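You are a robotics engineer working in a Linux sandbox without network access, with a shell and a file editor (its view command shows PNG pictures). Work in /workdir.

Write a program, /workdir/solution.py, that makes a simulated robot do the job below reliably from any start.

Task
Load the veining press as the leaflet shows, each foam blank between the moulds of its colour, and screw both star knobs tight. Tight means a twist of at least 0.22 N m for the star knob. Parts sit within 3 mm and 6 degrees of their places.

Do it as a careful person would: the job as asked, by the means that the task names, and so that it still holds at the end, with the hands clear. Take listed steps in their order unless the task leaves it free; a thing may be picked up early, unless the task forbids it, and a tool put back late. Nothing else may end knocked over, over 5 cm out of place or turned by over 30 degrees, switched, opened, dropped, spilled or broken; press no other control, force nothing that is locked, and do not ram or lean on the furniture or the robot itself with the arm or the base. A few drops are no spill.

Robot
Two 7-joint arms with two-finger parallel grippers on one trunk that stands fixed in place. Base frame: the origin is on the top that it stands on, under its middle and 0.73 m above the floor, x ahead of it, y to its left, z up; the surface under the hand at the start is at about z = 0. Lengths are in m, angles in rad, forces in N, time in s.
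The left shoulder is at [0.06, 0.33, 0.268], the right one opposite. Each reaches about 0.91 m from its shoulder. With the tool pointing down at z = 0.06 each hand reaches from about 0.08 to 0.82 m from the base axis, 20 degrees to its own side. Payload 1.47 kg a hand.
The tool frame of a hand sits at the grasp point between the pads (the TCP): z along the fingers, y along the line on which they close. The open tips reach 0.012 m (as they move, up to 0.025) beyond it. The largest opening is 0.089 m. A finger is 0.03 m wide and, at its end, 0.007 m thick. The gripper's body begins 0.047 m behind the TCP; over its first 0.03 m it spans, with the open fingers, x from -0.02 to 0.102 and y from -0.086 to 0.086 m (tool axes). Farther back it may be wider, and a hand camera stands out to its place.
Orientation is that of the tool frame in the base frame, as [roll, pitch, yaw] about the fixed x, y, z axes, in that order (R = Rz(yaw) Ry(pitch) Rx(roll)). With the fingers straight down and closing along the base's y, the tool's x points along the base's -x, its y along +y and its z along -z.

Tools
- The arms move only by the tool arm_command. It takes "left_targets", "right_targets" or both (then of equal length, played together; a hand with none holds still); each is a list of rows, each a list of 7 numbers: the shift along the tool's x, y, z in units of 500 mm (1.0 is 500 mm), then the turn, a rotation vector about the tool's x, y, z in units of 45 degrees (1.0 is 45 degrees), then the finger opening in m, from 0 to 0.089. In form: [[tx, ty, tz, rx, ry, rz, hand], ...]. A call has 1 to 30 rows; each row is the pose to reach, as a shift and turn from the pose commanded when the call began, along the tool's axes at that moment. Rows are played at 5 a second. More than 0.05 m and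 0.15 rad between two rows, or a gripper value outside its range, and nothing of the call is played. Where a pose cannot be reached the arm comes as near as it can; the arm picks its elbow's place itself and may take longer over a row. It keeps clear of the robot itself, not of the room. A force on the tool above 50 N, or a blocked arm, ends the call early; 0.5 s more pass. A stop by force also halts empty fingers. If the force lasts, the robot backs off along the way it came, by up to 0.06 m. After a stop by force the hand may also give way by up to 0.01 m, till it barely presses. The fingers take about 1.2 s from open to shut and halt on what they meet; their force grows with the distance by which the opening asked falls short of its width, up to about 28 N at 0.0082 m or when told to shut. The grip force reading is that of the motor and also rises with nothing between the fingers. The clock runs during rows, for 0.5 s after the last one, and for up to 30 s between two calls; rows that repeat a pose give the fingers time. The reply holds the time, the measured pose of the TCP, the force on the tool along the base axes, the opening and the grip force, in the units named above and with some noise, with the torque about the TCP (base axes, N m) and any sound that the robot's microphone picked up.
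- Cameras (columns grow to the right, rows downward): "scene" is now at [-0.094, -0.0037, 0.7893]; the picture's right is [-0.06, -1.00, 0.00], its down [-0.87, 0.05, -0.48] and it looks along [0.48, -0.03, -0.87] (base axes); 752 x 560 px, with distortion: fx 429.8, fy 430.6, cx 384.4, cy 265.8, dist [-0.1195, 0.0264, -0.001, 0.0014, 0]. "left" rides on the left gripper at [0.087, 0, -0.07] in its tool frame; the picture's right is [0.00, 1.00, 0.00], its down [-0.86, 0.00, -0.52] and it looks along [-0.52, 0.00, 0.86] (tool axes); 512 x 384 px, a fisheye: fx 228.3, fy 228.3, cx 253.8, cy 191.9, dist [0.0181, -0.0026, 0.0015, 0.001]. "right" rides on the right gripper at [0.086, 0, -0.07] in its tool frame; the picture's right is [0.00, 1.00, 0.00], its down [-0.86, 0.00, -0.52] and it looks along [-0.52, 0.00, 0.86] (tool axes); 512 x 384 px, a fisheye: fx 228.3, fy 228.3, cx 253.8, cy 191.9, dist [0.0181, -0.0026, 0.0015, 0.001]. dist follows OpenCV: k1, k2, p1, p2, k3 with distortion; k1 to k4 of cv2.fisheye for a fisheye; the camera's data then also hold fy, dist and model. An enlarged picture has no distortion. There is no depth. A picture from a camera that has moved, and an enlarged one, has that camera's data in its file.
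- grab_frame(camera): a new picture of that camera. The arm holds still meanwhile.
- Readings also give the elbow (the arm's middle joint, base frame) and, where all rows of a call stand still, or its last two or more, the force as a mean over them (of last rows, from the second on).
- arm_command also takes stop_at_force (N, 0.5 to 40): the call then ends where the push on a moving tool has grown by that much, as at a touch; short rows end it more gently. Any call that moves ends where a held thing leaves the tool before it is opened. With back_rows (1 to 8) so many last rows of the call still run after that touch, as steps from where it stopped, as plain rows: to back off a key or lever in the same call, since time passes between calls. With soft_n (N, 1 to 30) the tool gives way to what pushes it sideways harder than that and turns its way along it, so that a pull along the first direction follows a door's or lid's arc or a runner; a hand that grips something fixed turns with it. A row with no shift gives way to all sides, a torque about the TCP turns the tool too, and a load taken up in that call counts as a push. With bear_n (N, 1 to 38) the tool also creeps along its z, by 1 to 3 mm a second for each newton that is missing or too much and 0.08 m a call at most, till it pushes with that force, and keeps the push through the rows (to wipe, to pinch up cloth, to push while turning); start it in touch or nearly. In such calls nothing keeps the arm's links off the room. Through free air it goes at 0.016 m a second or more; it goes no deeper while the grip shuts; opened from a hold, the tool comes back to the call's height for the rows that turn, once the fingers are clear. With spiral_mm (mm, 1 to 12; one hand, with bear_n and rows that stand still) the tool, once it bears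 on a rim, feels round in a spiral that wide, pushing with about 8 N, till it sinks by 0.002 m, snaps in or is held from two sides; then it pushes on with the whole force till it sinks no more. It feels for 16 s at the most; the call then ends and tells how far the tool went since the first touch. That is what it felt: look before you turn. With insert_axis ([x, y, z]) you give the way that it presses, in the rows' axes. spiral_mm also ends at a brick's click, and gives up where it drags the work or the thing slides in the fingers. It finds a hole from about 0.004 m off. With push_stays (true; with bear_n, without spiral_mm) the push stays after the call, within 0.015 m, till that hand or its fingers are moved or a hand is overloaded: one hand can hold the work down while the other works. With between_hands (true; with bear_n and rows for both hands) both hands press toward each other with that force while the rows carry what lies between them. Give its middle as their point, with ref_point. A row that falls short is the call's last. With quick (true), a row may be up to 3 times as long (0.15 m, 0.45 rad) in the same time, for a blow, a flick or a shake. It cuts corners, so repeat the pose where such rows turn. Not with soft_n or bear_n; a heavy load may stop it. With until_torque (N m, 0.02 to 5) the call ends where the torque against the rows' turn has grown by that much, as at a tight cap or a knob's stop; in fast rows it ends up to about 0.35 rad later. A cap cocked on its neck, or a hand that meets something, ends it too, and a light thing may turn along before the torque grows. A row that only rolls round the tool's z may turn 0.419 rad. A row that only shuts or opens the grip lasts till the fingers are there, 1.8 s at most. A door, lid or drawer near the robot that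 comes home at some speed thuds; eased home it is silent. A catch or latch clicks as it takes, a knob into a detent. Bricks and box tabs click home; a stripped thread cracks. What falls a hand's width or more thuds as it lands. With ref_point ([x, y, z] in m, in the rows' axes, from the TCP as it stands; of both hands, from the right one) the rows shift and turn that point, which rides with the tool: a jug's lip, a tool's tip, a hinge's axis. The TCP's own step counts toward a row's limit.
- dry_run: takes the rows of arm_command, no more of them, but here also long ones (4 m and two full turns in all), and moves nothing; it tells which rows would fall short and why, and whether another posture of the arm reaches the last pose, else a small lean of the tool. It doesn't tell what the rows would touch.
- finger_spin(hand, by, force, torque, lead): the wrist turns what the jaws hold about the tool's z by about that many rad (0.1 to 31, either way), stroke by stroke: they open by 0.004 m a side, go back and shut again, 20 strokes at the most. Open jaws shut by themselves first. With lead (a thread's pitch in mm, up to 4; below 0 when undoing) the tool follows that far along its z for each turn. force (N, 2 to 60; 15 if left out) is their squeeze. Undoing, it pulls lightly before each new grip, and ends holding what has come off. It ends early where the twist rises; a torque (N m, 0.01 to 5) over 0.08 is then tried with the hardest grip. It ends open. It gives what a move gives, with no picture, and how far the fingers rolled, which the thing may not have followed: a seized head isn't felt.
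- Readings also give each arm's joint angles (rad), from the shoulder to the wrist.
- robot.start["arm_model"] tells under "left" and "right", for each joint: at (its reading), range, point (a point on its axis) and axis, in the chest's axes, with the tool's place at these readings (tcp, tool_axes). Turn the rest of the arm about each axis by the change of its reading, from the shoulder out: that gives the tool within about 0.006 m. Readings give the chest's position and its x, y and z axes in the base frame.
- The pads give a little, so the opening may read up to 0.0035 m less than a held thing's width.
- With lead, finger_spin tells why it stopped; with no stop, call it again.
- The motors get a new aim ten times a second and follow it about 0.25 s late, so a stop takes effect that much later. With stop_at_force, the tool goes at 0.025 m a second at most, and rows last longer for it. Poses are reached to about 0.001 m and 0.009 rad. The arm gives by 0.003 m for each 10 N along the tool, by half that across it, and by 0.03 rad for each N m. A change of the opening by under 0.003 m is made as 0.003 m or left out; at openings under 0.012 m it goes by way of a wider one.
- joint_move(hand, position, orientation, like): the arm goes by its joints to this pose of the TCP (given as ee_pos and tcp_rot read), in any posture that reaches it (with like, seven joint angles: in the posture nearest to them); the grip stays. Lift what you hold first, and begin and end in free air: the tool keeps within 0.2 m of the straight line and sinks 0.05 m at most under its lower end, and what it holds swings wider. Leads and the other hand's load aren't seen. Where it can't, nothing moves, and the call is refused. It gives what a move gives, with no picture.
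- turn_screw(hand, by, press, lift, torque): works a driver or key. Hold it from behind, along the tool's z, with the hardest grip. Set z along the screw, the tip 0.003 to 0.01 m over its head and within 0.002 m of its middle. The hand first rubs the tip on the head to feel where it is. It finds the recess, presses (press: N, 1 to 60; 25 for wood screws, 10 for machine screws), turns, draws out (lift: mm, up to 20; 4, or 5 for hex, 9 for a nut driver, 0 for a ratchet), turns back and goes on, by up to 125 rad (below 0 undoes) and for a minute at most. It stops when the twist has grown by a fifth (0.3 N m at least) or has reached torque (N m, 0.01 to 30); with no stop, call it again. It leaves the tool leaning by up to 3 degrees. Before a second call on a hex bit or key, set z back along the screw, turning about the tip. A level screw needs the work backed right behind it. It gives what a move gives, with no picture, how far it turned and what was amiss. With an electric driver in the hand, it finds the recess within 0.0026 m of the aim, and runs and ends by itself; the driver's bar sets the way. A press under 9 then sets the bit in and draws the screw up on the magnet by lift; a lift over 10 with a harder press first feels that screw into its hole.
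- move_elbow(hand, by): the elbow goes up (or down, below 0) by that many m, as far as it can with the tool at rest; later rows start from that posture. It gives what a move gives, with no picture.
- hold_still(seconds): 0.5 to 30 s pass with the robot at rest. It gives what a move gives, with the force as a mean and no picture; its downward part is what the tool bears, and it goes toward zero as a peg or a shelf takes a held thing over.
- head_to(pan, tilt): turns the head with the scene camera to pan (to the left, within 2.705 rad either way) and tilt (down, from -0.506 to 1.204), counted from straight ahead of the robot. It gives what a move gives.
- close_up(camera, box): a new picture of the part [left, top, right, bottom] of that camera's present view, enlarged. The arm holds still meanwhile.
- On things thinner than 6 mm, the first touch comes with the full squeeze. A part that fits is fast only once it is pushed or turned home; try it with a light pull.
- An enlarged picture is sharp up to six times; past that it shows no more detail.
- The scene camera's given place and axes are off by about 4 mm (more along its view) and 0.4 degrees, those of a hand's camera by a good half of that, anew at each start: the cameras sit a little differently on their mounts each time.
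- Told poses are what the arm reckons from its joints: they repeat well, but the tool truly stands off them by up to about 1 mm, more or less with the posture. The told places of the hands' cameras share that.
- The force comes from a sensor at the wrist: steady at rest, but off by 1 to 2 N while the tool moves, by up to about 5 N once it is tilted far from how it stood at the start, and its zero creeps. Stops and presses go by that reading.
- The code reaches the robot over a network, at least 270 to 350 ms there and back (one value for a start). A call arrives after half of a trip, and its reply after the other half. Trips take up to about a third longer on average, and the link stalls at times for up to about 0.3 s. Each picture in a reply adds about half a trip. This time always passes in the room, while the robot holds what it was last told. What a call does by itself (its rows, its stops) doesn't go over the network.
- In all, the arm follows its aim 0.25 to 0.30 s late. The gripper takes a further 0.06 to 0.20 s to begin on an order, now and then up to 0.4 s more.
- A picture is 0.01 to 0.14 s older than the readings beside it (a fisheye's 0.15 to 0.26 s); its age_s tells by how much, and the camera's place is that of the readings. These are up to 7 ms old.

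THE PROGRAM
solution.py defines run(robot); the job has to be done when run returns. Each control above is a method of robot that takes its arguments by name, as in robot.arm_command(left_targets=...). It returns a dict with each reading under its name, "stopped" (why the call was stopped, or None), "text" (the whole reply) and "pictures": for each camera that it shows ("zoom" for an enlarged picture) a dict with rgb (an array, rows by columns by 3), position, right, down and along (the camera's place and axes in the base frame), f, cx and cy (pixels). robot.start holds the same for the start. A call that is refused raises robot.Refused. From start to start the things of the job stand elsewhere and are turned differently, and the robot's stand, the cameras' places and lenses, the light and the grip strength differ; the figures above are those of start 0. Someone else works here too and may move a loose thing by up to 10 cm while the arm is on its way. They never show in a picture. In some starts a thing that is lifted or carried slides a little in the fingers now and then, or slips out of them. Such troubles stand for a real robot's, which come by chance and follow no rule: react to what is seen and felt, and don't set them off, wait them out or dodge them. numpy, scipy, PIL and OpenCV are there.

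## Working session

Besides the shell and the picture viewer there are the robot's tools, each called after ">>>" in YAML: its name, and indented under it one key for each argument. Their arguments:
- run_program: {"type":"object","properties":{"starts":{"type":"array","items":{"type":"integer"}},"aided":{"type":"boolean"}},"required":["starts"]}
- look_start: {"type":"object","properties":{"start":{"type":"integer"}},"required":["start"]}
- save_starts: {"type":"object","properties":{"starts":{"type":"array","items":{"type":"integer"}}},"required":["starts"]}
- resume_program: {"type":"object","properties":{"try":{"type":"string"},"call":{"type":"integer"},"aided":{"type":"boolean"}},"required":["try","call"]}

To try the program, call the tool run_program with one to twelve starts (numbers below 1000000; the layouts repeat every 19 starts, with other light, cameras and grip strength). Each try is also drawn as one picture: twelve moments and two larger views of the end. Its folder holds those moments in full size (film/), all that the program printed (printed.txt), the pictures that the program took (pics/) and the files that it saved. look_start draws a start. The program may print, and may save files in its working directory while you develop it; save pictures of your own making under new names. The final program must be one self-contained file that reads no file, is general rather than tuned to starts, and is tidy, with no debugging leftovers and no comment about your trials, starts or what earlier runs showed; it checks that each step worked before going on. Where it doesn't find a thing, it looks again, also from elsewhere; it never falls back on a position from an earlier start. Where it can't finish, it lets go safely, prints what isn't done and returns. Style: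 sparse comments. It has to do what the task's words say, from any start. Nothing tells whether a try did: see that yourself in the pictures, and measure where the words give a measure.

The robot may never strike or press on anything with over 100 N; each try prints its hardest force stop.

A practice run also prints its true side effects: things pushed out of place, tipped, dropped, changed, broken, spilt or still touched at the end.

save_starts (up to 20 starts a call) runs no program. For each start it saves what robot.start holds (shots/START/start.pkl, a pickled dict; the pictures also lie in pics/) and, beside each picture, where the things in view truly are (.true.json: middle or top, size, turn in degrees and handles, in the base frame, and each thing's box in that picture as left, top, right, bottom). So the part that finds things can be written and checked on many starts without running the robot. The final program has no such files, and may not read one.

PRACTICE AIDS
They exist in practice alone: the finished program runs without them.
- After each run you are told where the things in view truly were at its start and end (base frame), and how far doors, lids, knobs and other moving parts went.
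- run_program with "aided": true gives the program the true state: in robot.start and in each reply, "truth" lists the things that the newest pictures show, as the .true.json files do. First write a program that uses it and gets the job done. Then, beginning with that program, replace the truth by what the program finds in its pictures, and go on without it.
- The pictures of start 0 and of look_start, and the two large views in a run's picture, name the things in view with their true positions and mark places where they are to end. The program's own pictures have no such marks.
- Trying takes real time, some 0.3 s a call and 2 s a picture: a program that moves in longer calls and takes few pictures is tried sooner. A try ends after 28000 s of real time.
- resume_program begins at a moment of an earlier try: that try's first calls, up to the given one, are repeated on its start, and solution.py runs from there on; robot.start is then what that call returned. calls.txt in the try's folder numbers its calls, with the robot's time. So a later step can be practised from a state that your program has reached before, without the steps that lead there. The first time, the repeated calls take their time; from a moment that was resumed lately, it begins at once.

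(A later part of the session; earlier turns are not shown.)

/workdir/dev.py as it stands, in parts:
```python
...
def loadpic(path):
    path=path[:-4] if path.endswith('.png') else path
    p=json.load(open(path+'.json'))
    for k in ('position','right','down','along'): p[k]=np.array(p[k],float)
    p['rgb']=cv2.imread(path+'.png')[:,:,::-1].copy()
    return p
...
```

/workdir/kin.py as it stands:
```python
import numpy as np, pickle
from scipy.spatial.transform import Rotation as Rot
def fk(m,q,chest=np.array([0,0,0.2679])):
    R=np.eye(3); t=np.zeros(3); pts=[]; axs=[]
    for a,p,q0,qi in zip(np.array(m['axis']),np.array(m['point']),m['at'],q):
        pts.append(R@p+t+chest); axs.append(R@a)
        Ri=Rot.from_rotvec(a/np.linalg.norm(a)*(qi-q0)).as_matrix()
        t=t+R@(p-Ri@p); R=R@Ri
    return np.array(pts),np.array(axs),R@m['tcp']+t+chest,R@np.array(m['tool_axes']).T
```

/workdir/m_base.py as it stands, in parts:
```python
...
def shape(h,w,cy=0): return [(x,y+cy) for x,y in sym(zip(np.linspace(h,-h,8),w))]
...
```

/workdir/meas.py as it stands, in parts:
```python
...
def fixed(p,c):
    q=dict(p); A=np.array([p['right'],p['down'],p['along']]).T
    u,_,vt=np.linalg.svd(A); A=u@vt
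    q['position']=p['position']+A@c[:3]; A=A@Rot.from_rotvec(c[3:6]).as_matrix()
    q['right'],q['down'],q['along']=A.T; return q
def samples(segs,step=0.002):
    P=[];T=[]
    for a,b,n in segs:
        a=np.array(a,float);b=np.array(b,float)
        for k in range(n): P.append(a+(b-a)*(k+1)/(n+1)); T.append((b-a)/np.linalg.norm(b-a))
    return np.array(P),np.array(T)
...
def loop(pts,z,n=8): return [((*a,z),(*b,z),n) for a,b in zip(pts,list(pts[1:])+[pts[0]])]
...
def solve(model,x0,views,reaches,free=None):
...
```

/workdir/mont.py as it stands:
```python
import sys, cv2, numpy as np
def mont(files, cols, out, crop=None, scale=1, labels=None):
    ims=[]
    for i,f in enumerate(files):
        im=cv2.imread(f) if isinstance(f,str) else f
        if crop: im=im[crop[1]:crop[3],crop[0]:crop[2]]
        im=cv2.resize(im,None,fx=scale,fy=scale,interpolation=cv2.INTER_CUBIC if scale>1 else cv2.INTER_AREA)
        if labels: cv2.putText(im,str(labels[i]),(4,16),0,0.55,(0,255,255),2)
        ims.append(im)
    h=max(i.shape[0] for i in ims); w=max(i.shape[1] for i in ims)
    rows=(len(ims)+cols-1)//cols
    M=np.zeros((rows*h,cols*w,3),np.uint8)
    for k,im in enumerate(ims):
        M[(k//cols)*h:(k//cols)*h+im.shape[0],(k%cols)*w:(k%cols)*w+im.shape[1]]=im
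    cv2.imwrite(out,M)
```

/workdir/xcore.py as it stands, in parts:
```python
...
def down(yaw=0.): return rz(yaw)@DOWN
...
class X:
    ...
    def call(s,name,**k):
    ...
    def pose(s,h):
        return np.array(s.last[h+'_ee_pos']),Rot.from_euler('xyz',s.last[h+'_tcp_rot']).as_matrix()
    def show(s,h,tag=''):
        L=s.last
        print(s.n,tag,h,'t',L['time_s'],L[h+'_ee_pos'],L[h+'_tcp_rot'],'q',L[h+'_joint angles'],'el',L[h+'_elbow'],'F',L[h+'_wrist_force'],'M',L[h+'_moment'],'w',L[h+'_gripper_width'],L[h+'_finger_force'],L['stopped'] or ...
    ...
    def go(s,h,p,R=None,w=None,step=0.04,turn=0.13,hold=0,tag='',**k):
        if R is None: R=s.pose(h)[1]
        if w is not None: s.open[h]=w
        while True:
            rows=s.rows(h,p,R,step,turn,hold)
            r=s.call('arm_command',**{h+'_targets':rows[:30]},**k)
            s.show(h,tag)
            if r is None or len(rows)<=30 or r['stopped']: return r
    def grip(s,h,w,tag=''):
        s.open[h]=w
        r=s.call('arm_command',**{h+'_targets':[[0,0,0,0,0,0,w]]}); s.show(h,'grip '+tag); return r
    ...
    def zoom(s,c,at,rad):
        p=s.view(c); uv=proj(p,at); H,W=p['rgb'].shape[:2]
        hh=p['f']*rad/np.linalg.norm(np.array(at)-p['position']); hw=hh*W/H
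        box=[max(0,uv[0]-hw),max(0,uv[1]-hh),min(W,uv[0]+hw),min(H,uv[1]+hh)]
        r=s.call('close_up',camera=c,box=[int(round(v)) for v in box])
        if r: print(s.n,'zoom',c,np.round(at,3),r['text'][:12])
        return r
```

View /workdir/m1.png

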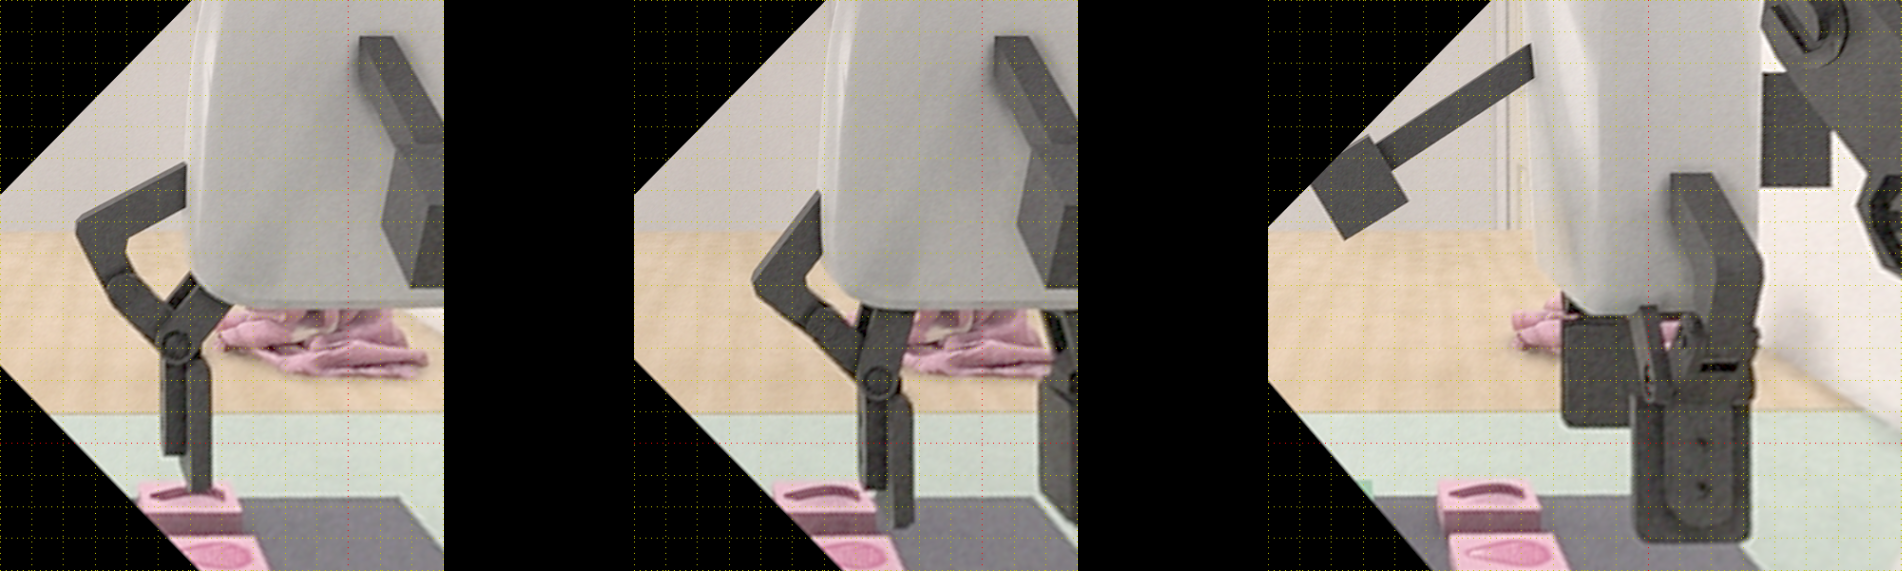

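View /workdir/m2.png

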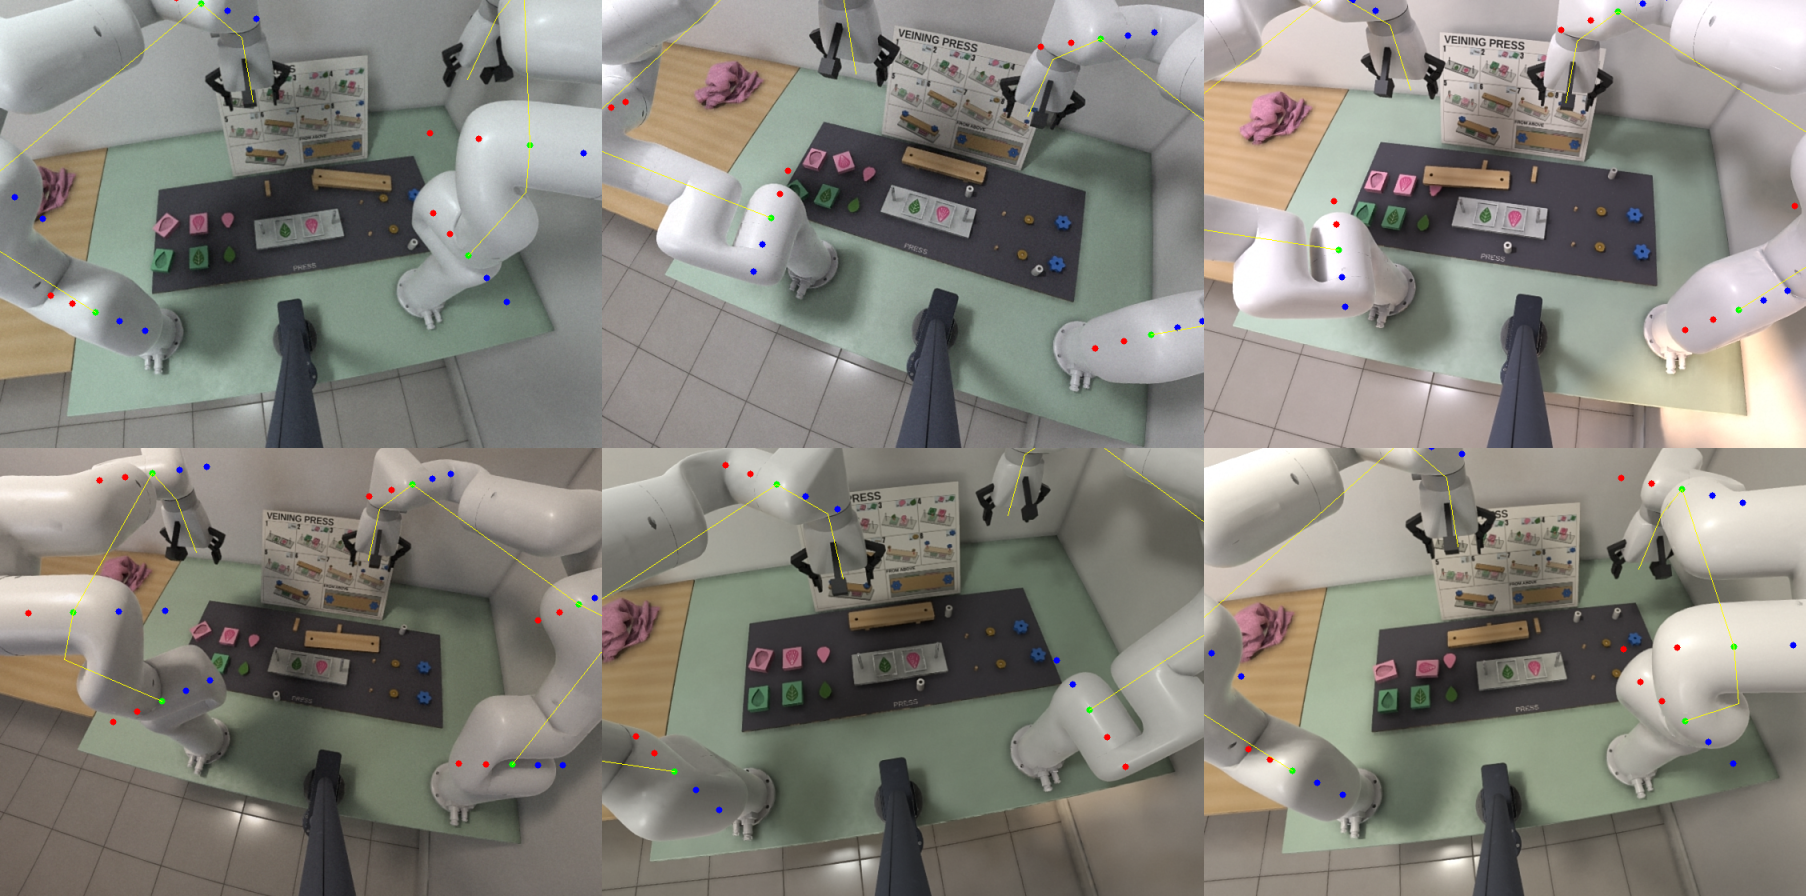

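```bash
cd /workdir
cat > exp.py <<'E'
def run(robot):
    x=X(robot); pi=np.pi
    h='right'
    x.call('move_elbow',hand=h,by=0.1); x.show(h)
    x.go('left',[0.38,0.3,0.25])
    x.go(h,[0.36,-0.1,0.2],down(pi/2))
    rng=np.random.default_rng(0)
    for k in range(5):
        T=np.array([0.334,-0.06,0.14])+rng.uniform(-0.02,0.02,3); R=down(pi/2+rng.uniform(-.5,.5))
        for j in range(4):
            x.go(h,T,R,hold=1); P,Rr=x.pose(h)
            print('ERR',k,j,np.round((P-T)*1000,1),np.round(Rot.from_matrix(Rr@R.T).as_rotvec()*1000,1))
            if j in (0,2): x.zoom(h,[0.334,0,0.016],0.06)
    for j in range(8):
        x.call('arm_command',right_targets=[[0,0,0.002/0.5,0,0,0,0.089]]*2); P,Rr=x.pose(h)
        print('DOWN',j,np.round((P-T)*1000,1),np.round(Rot.from_matrix(Rr@R.T).as_rotvec()*1000,1),x.last['right_joint angles'])
    # knob on the bare stud
    K=[0.389,-0.34]
    x.go(h,[*K,0.12],down(pi/2),w=0.05)
    x.go(h,[*K,0.12],down(pi/2)); x.go(h,[*K,0.045]); x.go(h,[*K,0.04]); x.grip(h,0.02)
    x.go(h,[*K,0.135],hold=1); x.zoom(h,[*K,0.118],0.025)
    x.go(h,[0.334,-0.095,0.135],down(pi/2),hold=1); x.go(h,[0.334,-0.095,0.125],down(pi/2),hold=1);  x.go(h,[0.334,-0.095,0.125],down(pi/2),hold=1)
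    x.zoom(h,[0.334,-0.095,0.095],0.025); x.zoom('scene',[0.334,-0.095,0.095],0.05)
    x.go(h,[0.334,-0.095,0.10],stop_at_force=3)
    x.zoom(h,[0.334,-0.095,0.095],0.025)
    r=x.call('arm_command',right_targets=[[0,0,0,0,0,0,0.02]]*3,bear_n=8,spiral_mm=4); x.show(h,'spiral'); print(r['text'][-400:])
    x.zoom(h,[0.334,-0.095,0.095],0.025)
    for k in range(3):
        r=x.call('finger_spin',hand=h,by=6.3,lead=1.25,torque=0.3); x.show(h,'spin'); print(r['text'][-400:])
        r=x.zoom(h,[0.334,-0.095,0.095],0.025); print([t for t in r['truth'] if 'knob' in t['name']])
E
cat xcore.py exp.py > solution.py
```

```text
(no output)
```

>>> run_program:
  starts: [1]
  aided: true

```text
start 1: the program ran to its end; ended at 157 s after 63 calls; force stops 0; side effects: none; picture: runs/005_start1/film.png
truly, at the start (base frame, m): lower leaf mould middle [0.289, 0.355, 0.015], turned -90.0 degrees; leaf blank middle [0.289, 0.19, 0.017], turned -90.0 degrees; upper leaf mould middle [0.275, 0.281, 0.016], turned -13.0 degrees; stop sleeve middle [0.248, -0.288, 0.022], turned -133.0 degrees; thick washer middle [0.289, -0.255, 0.017], turned -90.0 degrees; lower petal mould middle [0.389, 0.355, 0.015], turned -90.0 degrees; petal blank middle [0.389, 0.19, 0.017], turned -90.0 degrees; upper petal mould middle [0.389, 0.27, 0.016], turned -90.0 degrees; stop sleeve middle [0.472, -0.138, 0.022], turned 176.0 degrees; thick washer middle [0.389, -0.255, 0.017], turned -90.0 degrees; press bar middle [0.479, 0.0, 0.022], turned -90.0 degrees; star knob middle [0.289, -0.34, 0.016], turned -90.0 degrees; star knob middle [0.389, -0.34, 0.016], turned -90.0 degrees; press leaflet middle [0.639, 0.0, 0.133], turned -90.0 degrees; press project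 board middle [0.374, 0.0, 0.009], turned -90.0 degrees; press base middle [0.334, 0.0, 0.046], turned -90.0 degrees
truly, at the end (base frame, m): lower leaf mould middle [0.289, 0.355, 0.015], turned -90.0 degrees; leaf blank middle [0.289, 0.19, 0.017], turned -90.0 degrees; upper leaf mould middle [0.275, 0.281, 0.016], turned -13.0 degrees; stop sleeve middle [0.248, -0.288, 0.022], turned -133.0 degrees; thick washer middle [0.289, -0.255, 0.017], turned -90.0 degrees; lower petal mould middle [0.389, 0.355, 0.015], turned -90.0 degrees; petal blank middle [0.389, 0.19, 0.017], turned -90.0 degrees; upper petal mould middle [0.389, 0.27, 0.016], turned -90.0 degrees; stop sleeve middle [0.472, -0.138, 0.022], turned 176.0 degrees; thick washer middle [0.389, -0.255, 0.017], turned -90.0 degrees; press bar middle [0.479, 0.0, 0.022], turned -90.0 degrees; star knob middle [0.289, -0.34, 0.016], turned -90.0 degrees; star knob middle [0.389, -0.34, 0.016], turned -90.0 degrees; press base middle [0.332, 0.0, 0.046], turned -92.0 degrees; press project board middle [0.374, 0.0, 0.009], turned -90.0 degrees; press leaflet middle [0.639, 0.0, 0.133], turned -90.0 degrees
 [2.29, -0.564, -1.674, 2.574, -0.902, 0.735, -0.182]
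right_elbow: [0.205, -0.4171, 0.5129]
chest position: [-0.0002, -0.0001, 0.2678]
chest axes: [[1.0, 0.0, 0.0], [0.0, 1.0, 0.0], [0.0, 0.0, 1.0]]
head pan, tilt: [-0.075, 1.045]
stops so far: 1
fingers rolled: 6.301
strokes: 3
59 zoom right [ 0.334 -0.095  0.095] 2.08 times; 
[{'name': 'star knob', 'centre': [0.289, -0.34, 0.016], 'size': [0.034, 0.039, 0.02], 'yaw': -90.0, 'tilt': 0, 'foot_top_z': [0.006, 0.026]}, {'name': 'star knob', 'centre': [0.389, -0.34, 0.016], 'size': [0.034, 0.039, 0.02], 'yaw': -90.0, 'tilt': 0, 'foot_top_z': [0.006, 0.026]}]
60 spin right t 127.5 [0.3311, -0.0947, 0.0434] [-3.141, 0.0, -1.621] q [2.562, -0.072, -1.869, 2.648, -0.148, 0.478, 2.445] el [0.118, -0.308, 0.5589] F [-0.2, -0.4, 1.7] M [-0.02, -0.02, -0.01] w 0.0149 0.0 
, -0.22, 1.52]
right_moment: [-0.02, -0.02, -0.01]
right_gripper_width: 0.0149
right_finger_force: 0.0
right_joint angles: [2.562, -0.072, -1.869, 2.648, -0.148, 0.478, 2.445]
right_elbow: [0.118, -0.308, 0.5589]
chest position: [-0.0002, -0.0001, 0.2678]
chest axes: [[1.0, 0.0, 0.0], [0.0, 1.0, 0.0], [0.0, 0.0, 1.0]]
head pan, tilt: [-0.075, 1.045]
stops so far: 1
fingers rolled: 6.301
strokes: 3
61 zoom right [ 0.334 -0.095  0.095] 2.09 times; 
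[{'name': 'star knob', 'centre': [0.289, -0.34, 0.016], 'size': [0.034, 0.039, 0.02], 'yaw': -90.0, 'tilt': 0, 'foot_top_z': [0.006, 0.026]}, {'name': 'star knob', 'centre': [0.389, -0.34, 0.016], 'size': [0.034, 0.039, 0.02], 'yaw': -90.0, 'tilt': 0, 'foot_top_z': [0.006, 0.026]}]
62 spin right t 156.5 [0.3303, -0.0945, 0.0441] [3.138, -0.005, -1.639] q [2.548, -0.072, -1.854, 2.644, -0.152, 0.489, 2.468] el [0.118, -0.308, 0.5589] F [-0.1, 0.0, 0.6] M [-0.01, -0.02, 0.0] w 0.0149 0.0 
84, -0.53, 1.11]
right_moment: [-0.01, -0.02, 0.0]
right_gripper_width: 0.0149
right_finger_force: 0.0
right_joint angles: [2.548, -0.072, -1.854, 2.644, -0.152, 0.489, 2.468]
right_elbow: [0.118, -0.308, 0.5589]
chest position: [-0.0002, -0.0001, 0.2678]
chest axes: [[1.0, 0.0, 0.0], [0.0, 1.0, 0.0], [0.0, 0.0, 1.0]]
head pan, tilt: [-0.075, 1.045]
stops so far: 1
fingers rolled: 6.301
strokes: 3
63 zoom right [ 0.334 -0.095  0.095] 2.09 times; 
[{'name': 'star knob', 'centre': [0.289, -0.34, 0.016], 'size': [0.034, 0.039, 0.02], 'yaw': -90.0, 'tilt': 0, 'foot_top_z': [0.006, 0.026]}, {'name': 'star knob', 'centre': [0.389, -0.34, 0.016], 'size': [0.034, 0.039, 0.02], 'yaw': -90.0, 'tilt': 0, 'foot_top_z': [0.006, 0.026]}]
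```

```bash
cd /workdir; d=$(ls -d runs/* | tail -1); grep -E "^(ERR|DOWN)" $d/printed.txt;  sed -n '/^DOWN 7/,$p' $d/printed.txt | grep -vE "zoom|^(chest|head|right_|left_)" | sed -E 's/ el \[[^]]*\]//' | cut -c1-330; ls $d/pics | grep -v json | tr '\n' ' '; python3 -c "
from mont import *
import glob
f=sorted(glob.glob('$d/pics/*.png'))[-8:]
mont(f[:8],4,'m1.png',scale=0.6,labels=[x[-12:-4] for x in f[:8]])
"
```

```text
ERR 0 0 [-0.2 -0.5  0.1] [-1.7 -3.2 -1.7]
ERR 0 1 [0.9 0.5 0.5] [-0.1  6.3 -1.7]
ERR 0 2 [-0.9 -0.6 -0.8] [-1.7 -3.2 -1.7]
ERR 0 3 [0.4 0.6 0.1] [-1.7 -3.2 -1.7]
ERR 1 0 [-2.6 -4.5 -2.9] [   4.9    1.3 -115.7]
ERR 1 1 [-2.9 -3.3 -1.8] [   4.2   -0.9 -115.7]
ERR 1 2 [-4.1 -3.1 -1.7] [   1.9    0.9 -115.7]
ERR 1 3 [-4.9 -2.7 -0.9] [  -4.8   -1.5 -106.7]
ERR 2 0 [ 0.3 -0.3 -0.8] [-2.   0.6  0.1]
ERR 2 1 [0.2 0.6 0.1] [0.8 1.4 1.1]
ERR 2 2 [-0.9 -0.6  0.2] [-0.3 -0.5  1.1]
ERR 2 3 [ 0.2  0.5 -0.2] [-2.   0.4  1.1]
ERR 3 0 [ 0.4 -0.4  0.7] [ 7.8  1.2 -4.8]
ERR 3 1 [ 0.2  0.5 -0.5] [-2.7  1.3  3.1]
ERR 3 2 [ 0.  -0.5 -0.7] [-2.7  1.3  3.1]
ERR 3 3 [-0.1  0.4  0.4] [ 5.2 -0.1 -5.9]
ERR 4 0 [-0.1  0.   0.4] [-2.4 -5.4 -2.9]
ERR 4 1 [-0.1  0.   0.3] [-1.7  3.7  4.1]
ERR 4 2 [-0.2 -0.2 -0.8] [ 1.9 -0.7  0.1]
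ERR 4 3 [-0.2 -0.3  0.3] [-0.  -0.6  0.1]
DOWN 0 [-0.1 -0.2 -2.1] [-0.  -0.6  0.1] [2.515, -1.676, -1.222, 2.323, -1.405, 1.895, -2.929]
DOWN 1 [-0.1 -0.1 -4. ] [-0.  -0.6  0.1] [2.513, -1.677, -1.227, 2.327, -1.408, 1.892, -2.93]
DOWN 2 [ 0.1  0.  -6.3] [-0.  -0.6  0.1] [2.512, -1.679, -1.232, 2.328, -1.414, 1.888, -2.93]
DOWN 3 [-0.  -0.1 -7.2] [-0.  -0.6  0.1] [2.51, -1.679, -1.236, 2.33, -1.415, 1.887, -2.93]
DOWN 4 [ 0.1  0.  -9.5] [-0.  -0.6  0.1] [2.508, -1.681, -1.241, 2.332, -1.421, 1.883, -2.932]
DOWN 5 [ -0.1   0.  -11.5] [-0.  -0.6  0.1] [2.506, -1.682, -1.246, 2.334, -1.424, 1.881, -2.932]
DOWN 6 [  0.2   0.  -13.5] [-0.  -0.6  0.1] [2.505, -1.684, -1.253, 2.335, -1.429, 1.878, -2.934]
DOWN 7 [ -0.    0.1 -15.7] [-0.  -0.6  0.1] [2.503, -1.686, -1.258, 2.339, -1.435, 1.874, -2.934]
DOWN 7 [ -0.    0.1 -15.7] [-0.  -0.6  0.1] [2.503, -1.686, -1.258, 2.339, -1.435, 1.874, -2.934]
42  right t 51.5 [0.3593, -0.1356, 0.1179] [3.142, 0.003, -1.628] q [2.361, -2.021, -1.117, 2.461, -1.531, 2.196, -3.068] F [-0.1, 0.1, 0.0] M [-0.01, -0.02, -0.01] w 0.0499 0.0 
43  right t 52.6 [0.3583, -0.1393, 0.1178] [3.141, 0.0, -1.635] q [2.349, -2.021, -1.117, 2.468, -1.525, 2.197, -3.063] F [0.1, -0.1, 0.0] M [0.02, 0.02, -0.01] w 0.0499 0.0 
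44  right t 53.8 [0.3581, -0.1423, 0.1178] [-3.142, -0.009, -1.644] q [2.346, -2.016, -1.119, 2.468, -1.52, 2.203, -3.054] F [0.0, -0.2, 0.1] M [0.03, 0.01, 0.0] w 0.0499 0.1 
45  right t 54.9 [0.3579, -0.1457, 0.1166] [-3.142, -0.009, -1.644] q [2.33, -2.019, -1.122, 2.477, -1.52, 2.203, -3.061] F [-0.1, -0.1, 0.2] M [0.01, 0.0, 0.0] w 0.0499 0.0 
46 grip  right t 56.6 [0.3579, -0.1457, 0.1166] [-3.142, -0.009, -1.644] q [2.33, -2.019, -1.122, 2.477, -1.52, 2.203, -3.061] F [0.0, 0.0, 0.0] M [0.0, 0.0, 0.0] w 0.0199 0.0 
47  right t 57.6 [0.3576, -0.1494, 0.1178] [3.14, -0.009, -1.653] q [2.318, -2.019, -1.119, 2.482, -1.513, 2.203, -3.058] F [0.0, 0.0, 0.0] M [0.0, -0.01, -0.01] w 0.0199 0.1 
48 close_up REFUSED -112 is not a number from 0 to 384
49  right t 59.5 [0.3336, -0.0954, 0.1341] [-3.14, -0.005, -1.571] q [2.424, -1.768, -1.164, 2.429, -1.389, 1.99, -3.002] F [0.1, -0.1, 0.1] M [0.02, 0.01, 0.0] w 0.0199 0.1 
50  right t 60.8 [0.3339, -0.0946, 0.1253] [-3.14, 0.005, -1.564] q [2.396, -1.754, -1.199, 2.447, -1.403, 1.944, -3.021] F [-0.1, 0.0, 0.2] M [0.0, -0.02, 0.0] w 0.0199 0.1 
51  right t 62.1 [0.3337, -0.0954, 0.1252] [-3.14, -0.004, -1.572] q [2.4, -1.749, -1.199, 2.443, -1.398, 1.95, -3.011] F [-0.2, -0.1, 0.2] M [0.01, -0.02, 0.0] w 0.0199 0.0 
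54  right t 65.1 [0.3345, -0.0956, 0.0997] [-3.14, -0.004, -1.572] q [2.349, -1.71, -1.292, 2.471, -1.438, 1.859, -3.033] F [-0.2, -0.1, 0.2] M [0.02, -0.03, -0.01] w 0.0199 0.1 
56 spiral right t 86.6 [0.335, -0.0948, 0.0427] [3.142, -0.002, -1.597] q [2.292, -1.663, -1.484, 2.508, -1.555, 1.698, -3.032] F [-0.5, -3.0, 9.3] M [0.07, 0.12, 0.04] w 0.0199 0.3 
oached as far as the arm can: row 3 (row 3: joint 7 at its end (1 is at the shoulder); short by 0.0 m and 0.0 rad)
right joints allow a turn about the tool's z of: [6.109, 0.0]
the right tool went since the first touch: [0.0, 0.0004, 0.0]
stops so far: 1
58 spin right t 106.8 [0.3334, -0.0956, 0.0435] [-3.135, 0.0, 1.538] q [2.29, -0.564, -1.674, 2.574, -0.902, 0.735, -0.182] F [-0.2, -0.1, 0.4] M [0.02, -0.03, 0.0] w 0.0149 0.0 
74, -0.16, 0.53]
stops so far: 1
fingers rolled: 6.301
strokes: 3
[{'name': 'star knob', 'centre': [0.289, -0.34, 0.016], 'size': [0.034, 0.039, 0.02], 'yaw': -90.0, 'tilt': 0, 'foot_top_z': [0.006, 0.026]}, {'name': 'star knob', 'centre': [0.389, -0.34, 0.016], 'size': [0.034, 0.039, 0.02], 'yaw': -90.0, 'tilt': 0, 'foot_top_z': [0.006, 0.026]}]
60 spin right t 127.5 [0.3311, -0.0947, 0.0434] [-3.141, 0.0, -1.621] q [2.562, -0.072, -1.869, 2.648, -0.148, 0.478, 2.445] F [-0.2, -0.4, 1.7] M [-0.02, -0.02, -0.01] w 0.0149 0.0 
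, -0.22, 1.52]
stops so far: 1
fingers rolled: 6.301
strokes: 3
[{'name': 'star knob', 'centre': [0.289, -0.34, 0.016], 'size': [0.034, 0.039, 0.02], 'yaw': -90.0, 'tilt': 0, 'foot_top_z': [0.006, 0.026]}, {'name': 'star knob', 'centre': [0.389, -0.34, 0.016], 'size': [0.034, 0.039, 0.02], 'yaw': -90.0, 'tilt': 0, 'foot_top_z': [0.006, 0.026]}]
62 spin right t 156.5 [0.3303, -0.0945, 0.0441] [3.138, -0.005, -1.639] q [2.548, -0.072, -1.854, 2.644, -0.152, 0.489, 2.468] F [-0.1, 0.0, 0.6] M [-0.01, -0.02, 0.0] w 0.0149 0.0 
84, -0.53, 1.11]
stops so far: 1
fingers rolled: 6.301
strokes: 3
[{'name': 'star knob', 'centre': [0.289, -0.34, 0.016], 'size': [0.034, 0.039, 0.02], 'yaw': -90.0, 'tilt': 0, 'foot_top_z': [0.006, 0.026]}, {'name': 'star knob', 'centre': [0.389, -0.34, 0.016], 'size': [0.034, 0.039, 0.02], 'yaw': -90.0, 'tilt': 0, 'foot_top_z': [0.006, 0.026]}]
000_left.png 000_right.png 000_scene.png 006_zoom.png 010_zoom.png 013_zoom.png 017_zoom.png 020_zoom.png 024_zoom.png 028_zoom.png 031_zoom.png 035_zoom.png 038_zoom.png 062_zoom.png 063_zoom.png 065_zoom.png 068_zoom.png 071_zoom.png 074_zoom.png 077_zoom.png 
```

View /workdir/m1.png

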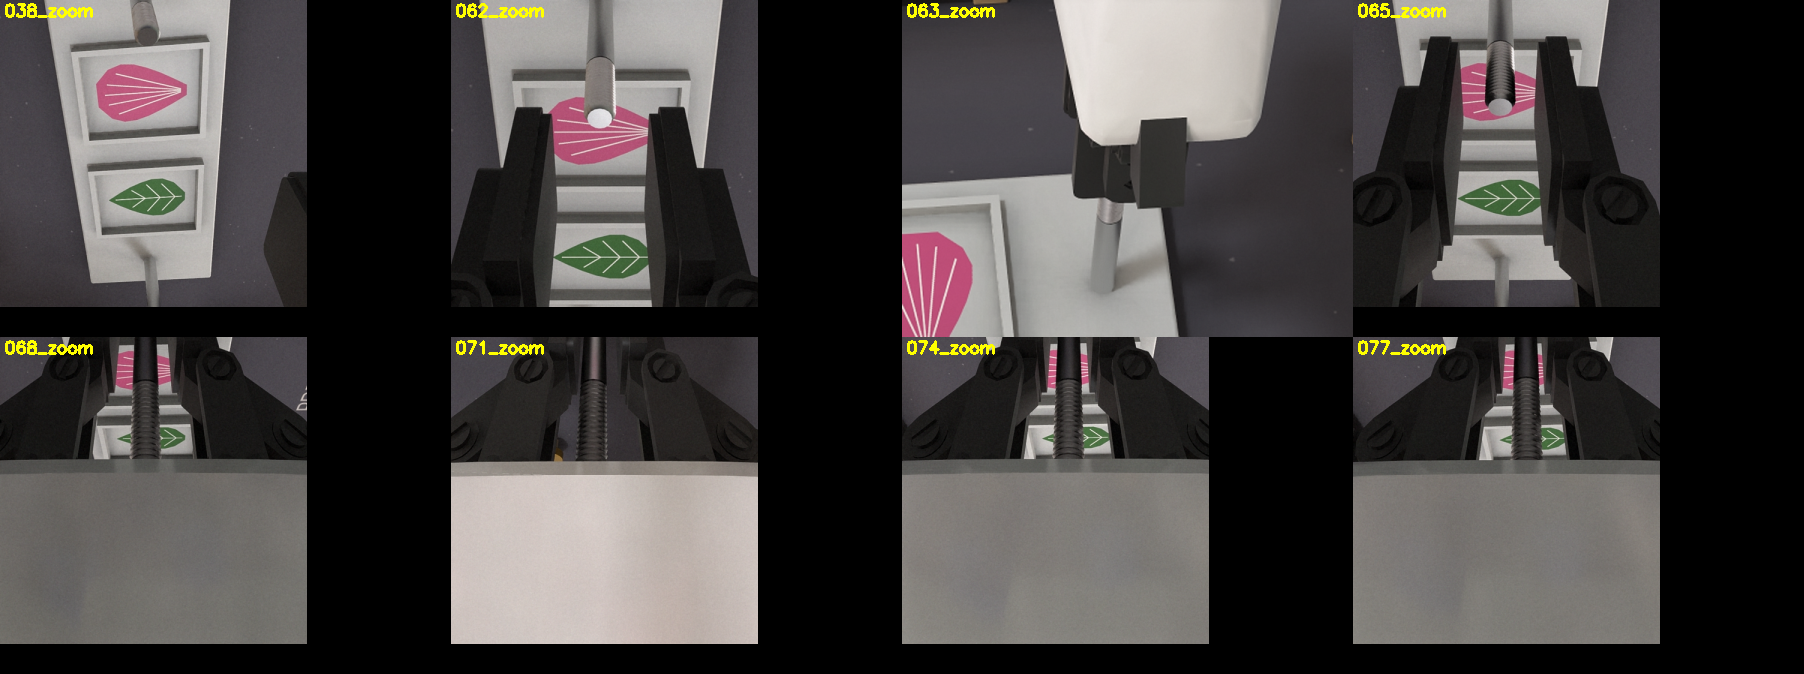

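```bash
cd /workdir
python3 - <<'E'
from m_base import *
import glob
x1=np.load('c1.npy')
d='runs/005_start1/pics/'
ids=(6,10,13,17,20,24,28,31,35,38)
V=[loadpic(d+f'{i:03d}_zoom') for i in ids]
for v in V: v['img']=cv2.GaussianBlur(v['rgb'].astype(np.float32),(0,0),0.8)
lw=x1[12:20]/1.0045; pw=x1[20:28]/1.0045
P0,T0=samples(loop(shape(0.023,lw,0.037),0,4)+loop(shape(0.023,pw,-0.037),0,4))
def model(x,i):
    R=Rot.from_rotvec([0,0,x[9]]).as_matrix(); return fixed(V[i],x[:6]),P0@R.T+x[6:9],T0@R.T
x=solve(model,[0]*6+[0.334,0,0.016,0],V,[20,14,8],free=[0,1,2,5]); 
x=solve(model,x,V,[6,4,3],free=[0,1,2,3,4,5,6,7]); print(np.round(x*1000,2))
for i in range(len(V)):
    y=solve(lambda y,j:model(y,i),x,[0],[5,3],free=[6,7,8,9]); print('   ',np.round((y-x)[6:]*1000,2))
L=json.load(open('runs/005_start1/log.json'))
for l in L[2:41]:
    if l['name']=='arm_command':
        R=Rot.from_euler('xyz',l['right_tcp_rot']).as_matrix(); p=np.array(l['right_ee_pos'])
        print(l['n'],p*1000,np.round((p-R[:,2]*0.15)*1000,1),np.round(np.degrees(l['right_tcp_rot']),2))
E
```

```text
median |res| px 0.5091689636162242 inl 0.64609375
median |res| px 0.30991945093004525 inl 0.83203125
[  1.73  -1.75   2.2   -3.75  -5.03  -0.64 334.73  -1.15  16.     0.  ]
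median |res| px 0.16406319167626723 inl 1.0
    [-0.13 -0.25  0.43  1.22]
median |res| px 0.17238113509672276 inl 1.0
    [ 0.2  -0.22  0.44  0.82]
median |res| px 0.1355318065499651 inl 0.96875
    [-0.17  0.07 -0.19  0.74]
median |res| px 0.134194370191759 inl 0.96875
    [-0.01  0.17 -0.21  0.39]
median |res| px 0.12943290381211142 inl 1.0
    [-0.07  0.03 -0.64  1.29]
median |res| px 0.12398871819437576 inl 1.0
    [-0.06  0.28 -0.56  0.7 ]
median |res| px 0.1432833630268578 inl 1.0
    [ 0.05  0.31 -0.13  0.54]
median |res| px 0.1560967262090905 inl 0.984375
    [ 0.06  0.16 -0.37  0.77]
median |res| px 0.15514415455127312 inl 0.96875
    [-0.07  0.02  0.05 -0.09]
median |res| px 0.16494897904955041 inl 0.96875
    [ 0.27  0.02 -0.11 -0.16]
3 [ 371.4 -158.4  254. ] [ 371.2 -157.7  404. ] [-179.79   -0.17 -123.82]
4 [339.3 -69.7 121.7] [338.8 -69.4 271.7] [-179.79    0.   -117.8 ]
6 [340.4 -68.7 122.1] [341.4 -68.7 272.1] [ 179.68   -0.17 -117.8 ]
7 [338.6 -69.8 120.8] [338.1 -69.5 270.8] [-179.79    0.   -117.8 ]
9 [339.9 -68.6 121.7] [339.4 -68.3 271.7] [-179.79    0.   -117.8 ]
10 [343.9 -48.  141.4] [344.  -48.7 291.4] [-180.02    0.29  -83.48]
12 [343.6 -46.8 142.5] [343.4 -47.4 292.5] [-179.91    0.23  -83.48]
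13 [342.4 -46.6 142.6] [342.5 -46.9 292.6] [179.97   0.11 -83.48]
15 [341.6 -46.2 143.4] [341.4 -45.5 293.4] [-179.97   -0.29  -82.96]
16 [336.  -42.9 151.8] [336.1 -42.6 301.8] [ 180.02   -0.11 -118.49]
18 [335.9 -42.  152.7] [336.1 -42.1 302.7] [ 179.91    0.   -118.43]
19 [334.8 -43.2 152.8] [334.7 -43.2 302.8] [-179.97    0.   -118.43]
21 [335.9 -42.1 152.4] [336.  -41.8 302.4] [-179.97   -0.11 -118.43]
22 [348.7 -79.1 149.9] [348.9 -80.3 299.9] [ 179.79    0.4  -108.86]
24 [348.5 -78.2 148.7] [348.7 -77.8 298.7] [-180.02   -0.17 -108.4 ]
25 [348.3 -79.2 148.5] [348.5 -78.8 298.5] [-180.02   -0.17 -108.4 ]
27 [348.2 -78.3 149.6] [348.2 -79.1 299.6] [ 179.91    0.29 -108.92]
28 [348.4 -58.3 132.4] [347.6 -57.9 282.4] [-179.68   -0.11  -94.6 ]
30 [348.4 -58.3 132.3] [349.  -58.  282.3] [179.79  -0.11 -94.19]
31 [348.3 -58.5 131.2] [348.2 -58.8 281.2] [-179.97    0.11  -94.42]
33 [348.3 -58.6 132.3] [348.2 -58.6 282.3] [-179.97    0.    -94.42]
34 [348.4 -58.5 129.9] [348.3 -58.5 279.9] [-179.97    0.    -94.42]
35 [348.4 -58.4 128. ] [348.3 -58.4 278. ] [-179.97    0.    -94.42]
36 [348.6 -58.3 125.7] [348.5 -58.3 275.7] [-179.97    0.    -94.42]
37 [348.5 -58.4 124.8] [348.4 -58.4 274.8] [-179.97    0.    -94.42]
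38 [348.6 -58.3 122.5] [348.5 -58.3 272.5] [-179.97    0.    -94.42]
39 [348.4 -58.3 120.5] [348.3 -58.3 270.5] [-179.97    0.    -94.42]
40 [348.7 -58.3 118.5] [348.6 -58.3 268.5] [-179.97    0.    -94.42]
41 [348.5 -58.2 116.3] [348.4 -58.2 266.3] [-179.97    0.    -94.42]
```

```bash
cd /workdir; python3 - <<'E'
import json,glob,numpy as np
from scipy.spatial.transform import Rotation as Rot
np.set_printoptions(suppress=True,precision=3,linewidth=200)
for h in ('left','right'):
    P=[];RR=[]
    for f in sorted(glob.glob('runs/*/log.json')):
        prev=None
        for l in json.load(open(f)):
            if l['name']=='arm_command':
                p=np.array(l[h+'_ee_pos'])*1000
                if prev is not None and abs(p-prev).max()>0.6 and max(abs(np.array(l[h+'_joint angles'])))<3.03 and not l['stopped']: P.append(p); RR.append(l[h+'_tcp_rot'])
                prev=p
    P=np.array(P); print(h,len(P))
    for a in range(3):
        g=np.arange(0.7,1.5,0.0001); s=abs(np.exp(2j*np.pi*P[:,a,None]/g).mean(0)); k=np.argsort(-s)[:1]; print(a,g[k],s[k],'at 1.0:',s[3000], np.angle(np.exp(2j*np.pi*P[:,a]/g[k]).mean())/2/np.pi)
    R=Rot.from_euler('xyz',RR); q=R.as_quat()
    print(np.round((R*Rot.from_matrix(np.diag([-1.,1,-1])).inv()).as_rotvec()[:14]*1000,1).T)
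E
```

```text
left 46
0 [1.024] [0.426] at 1.0: 0.1781817691530593 -0.032804402841274415
1 [0.894] [0.368] at 1.0: 0.08182460918742054 -0.3083269448660836
2 [1.01] [0.359] at 1.0: 0.11615522801134061 0.125629270496798
[[  -0.4    3.2    1.3   -0.4   -1.6   -5.6    5.6   -3.6    6.6   -3.6   -1.6   -1.6    5.6   -1.6]
 [   0.     2.2    1.2   -0.    -1.    -2.     2.    -0.     2.    -2.     2.     2.    -5.     2. ]
 [  -1.6 2988.6 1568.6    3.6   -1.6   -1.6    0.6    1.6    1.6    0.6   -0.6   -0.6   -0.4    0.4]]
right 33
0 [1.228] [0.572] at 1.0: 0.18025073346788498 -0.18807446820661677
1 [0.953] [0.674] at 1.0: 0.36339831790799065 -0.1879043837051562
2 [1.071] [0.419] at 1.0: 0.12244163513178695 -0.33969853699491026
[[  -0.6   -0.6   -0.6   -0.4   -1.6    5.6   -0.6   -3.2    3.4   -3.2   -3.2   -1.4    1.4   -0.5]
 [   1.    -0.    -0.     0.     0.    -0.     1.    -2.     5.7   -2.    -2.     1.6    0.9   -0.3]
 [   1.6    1.6    1.6   -1.6   -1.6   -1.6    1.6 1085.6 1085.6 1085.6 1085.6 1073.6 1074.6 1074.6]]
```

```bash
cd /workdir
cat > xik.py <<'E'

SHOULDER = np.array([0.06, 0.33, 0.2679])
UPPER, FORE, WRIST, TOOL = np.array([0.0525, 0, 0.293]), np.array([-0.0775, 0, 0.3425]), np.array([-0.076, 0, 0.097]), 0.1498
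FLIP = np.diag([-1.0, -1.0, 1.0])
def turn(axis, a):
    a = np.asarray(a, float)
    R = np.zeros(a.shape + (3, 3))
    i, j = (axis + 1) % 3, (axis + 2) % 3
    R[..., axis, axis] = 1
    R[..., i, i] = R[..., j, j] = np.cos(a)
    R[..., j, i] = np.sin(a)
    R[..., i, j] = -np.sin(a)
    return R
def wrap(a): return (a + np.pi) % (2 * np.pi) - np.pi
def fk(s, q):
    q = np.asarray(q, float); S = SHOULDER * [1, -s, 1]
    R2 = turn(2, s * q[..., 0]) @ turn(1, q[..., 1]); R3 = R2 @ turn(2, s * q[..., 2]); R4 = R3 @ turn(1, q[..., 3])
    R6 = R4 @ turn(2, s * q[..., 4]) @ turn(1, q[..., 5]); R7 = R6 @ turn(2, s * q[..., 6])
    E = S + R3 @ UPPER; W = E + R4 @ FORE
    return W + R6 @ WRIST + R7[..., 2] * TOOL, R7 @ FLIP, E
def ik(s, P, R):
    q7 = np.linspace(-3.0, 3.0, 201)
    R6 = R @ FLIP @ turn(2, -s * q7)
    d = P - R[:, 2] * TOOL - R6 @ WRIST - SHOULDER * [1, -s, 1]
    la, lb = np.linalg.norm(UPPER), np.linalg.norm(FORE)
    out = []
    with np.errstate(invalid='ignore'):
        q4 = math.atan2(UPPER[0], UPPER[2]) - math.atan2(FORE[0], FORE[2]) + np.arccos(((d * d).sum(1) - la * la - lb * lb) / (2 * la * lb))
        d4 = turn(1, -q4) @ UPPER + FORE
        u = np.einsum('nji,nj->ni', R6, d)
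        for a in (1, -1):
            q6 = wrap(a * np.arccos(d4[:, 2] / np.hypot(u[:, 0], u[:, 2])) - np.arctan2(u[:, 0], u[:, 2]))
            v = np.einsum('nij,nj->ni', turn(1, q6), u)
            q5 = wrap(np.arctan2(0, d4[:, 0]) - np.arctan2(v[:, 1], v[:, 0]))
            R3 = R6 @ turn(1, -q6) @ turn(2, -q5) @ turn(1, -q4)
            for b in (1, -1):
                out.append(np.stack([s * np.arctan2(b * R3[:, 1, 2], b * R3[:, 0, 2]), b * np.arccos(R3[:, 2, 2].clip(-1, 1)), s * np.arctan2(b * R3[:, 2, 1], -b * R3[:, 2, 0]), q4, s * q5, q6, q7], 1))
    Q = np.concatenate(out); Q = Q[np.isfinite(Q).all(1)]
    return Q[(Q[:,3]<3.1)&(abs(Q[:,1])<1.9)&(Q[:,5]>-1.6)&(abs(Q[:,[0,2,4]])<2.9).all(1)]
def jm(x,h,P,R):
    s=1 if h=='right' else -1; Q=ik(s,np.array(P,float),R)
    q=Q[np.argmin(Q[:,2]**2+0.3*Q[:,4]**2+0.1*Q[:,0]**2)]
    r=x.call('joint_move',hand=h,position=[float(v) for v in P],orientation=[float(v) for v in Rot.from_matrix(R).as_euler('xyz')],like=[float(v) for v in q])
    p,Rr=x.pose(h)
    print('JM',x.n,x.last['time_s'],np.round((p-P)*1000,1),np.round(Rot.from_matrix(Rr@R.T).as_rotvec()*1000,1),np.round(q,2),np.round(np.array(x.last[h+'_joint angles'])-q,3),x.last['stopped'])
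E
cat > exp.py <<'E'
def run(robot):
    x=X(robot); pi=np.pi
    h='right'
    jm(x,'left',[0.38,0.3,0.25],down(0.3))
    jm(x,h,[0.36,-0.2,0.2],down(-pi/2))
    rng=np.random.default_rng(0)
    for k in range(3):
        T=np.array([0.334,-0.06,0.14])+rng.uniform(-0.02,0.02,3); R=down(-pi/2+rng.uniform(-.5,.5))
        for j in range(3):
            jm(x,h,T+rng.uniform(-0.001,0.001,3),R)
        P,_=x.pose(h)
        x.go(h,P+[0,0,-0.02],R); print('D',np.round((x.pose(h)[0]-P)*1000,1))
    K=[0.3897,-0.341]; R=down(-pi/2)
    jm(x,h,[*K,0.1],R); x.grip(h,0.05)
    x.go(h,[*K,0.04],R); x.grip(h,0.02)
    x.go(h,[*K,0.135],hold=1); x.zoom(h,[*K,0.118],0.025)
    S=[0.3347,-0.0961]
    jm(x,h,[*S,0.125],R)
    x.zoom(h,[*S,0.095],0.025); x.zoom('scene',[*S,0.095],0.05)
    x.go(h,[*S,0.10],stop_at_force=3)
    x.zoom(h,[*S,0.095],0.025)
    r=x.call('arm_command',right_targets=[[0,0,0,0,0,0,0.02]]*3,bear_n=6); x.show(h,'bear'); print(r['text'][-200:])
    x.zoom(h,[*S,0.095],0.025)
    for k in range(3):
        r=x.call('finger_spin',hand=h,by=6.3,lead=1.25,torque=0.3); x.show(h,'spin'); print(r['text'][r['text'].find('head pan'):])
        r=x.zoom(h,[*S,0.09],0.025); print([t for t in r['truth'] if 'knob' in t['name'] or 'base' in t['name']])
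    x.zoom('scene',[*S,0.095],0.05)
E
cat xcore.py xik.py exp.py > solution.py; python3 - <<'E'
exec(open('/workdir/solution.py').read())
q=np.array([0.695, -0.201, -0.23, 2.129, -0.049, 1.208, -2.656]); P,R,E=fk(-1,q); print(P,E,R.round(3))
Q=ik(-1,P,R); print(len(Q),abs(fk(-1,Q)[0]-P).max(),abs(fk(-1,Q)[1]-R).max(),Q[np.argmin(abs(Q-q).sum(1))])
for y in (0,-1.57,1.57,3.14):
    Q=ik(1,np.array([0.334,-0.095,0.12]),down(y)); print(y,Q[np.argmin(Q[:,2]**2+0.3*Q[:,4]**2+0.1*Q[:,0]**2)].round(2))
E
```

```text
[0.43769186 0.14968404 0.26957757] [0.06120618 0.34457762 0.56520672] [[-1.     0.001  0.001]
 [ 0.001  1.    -0.   ]
 [-0.001 -0.    -1.   ]]
187 4.718447854656915e-16 1.0221858082193336e-15 [ 0.61183893 -0.19783346 -0.15345932  2.12914847 -0.03243771  1.20735075
 -2.67      ]
0 [ 0.58 -0.19  0.13  2.59  0.04  0.75 -2.46]
-1.57 [ 0.68 -0.19  0.03  2.59  0.01  0.75 -0.87]
1.57 [ 0.71 -0.19  0.    2.59  0.    0.75  2.28]
3.14 [ 0.61 -0.19  0.09  2.59  0.03  0.75  0.69]
```

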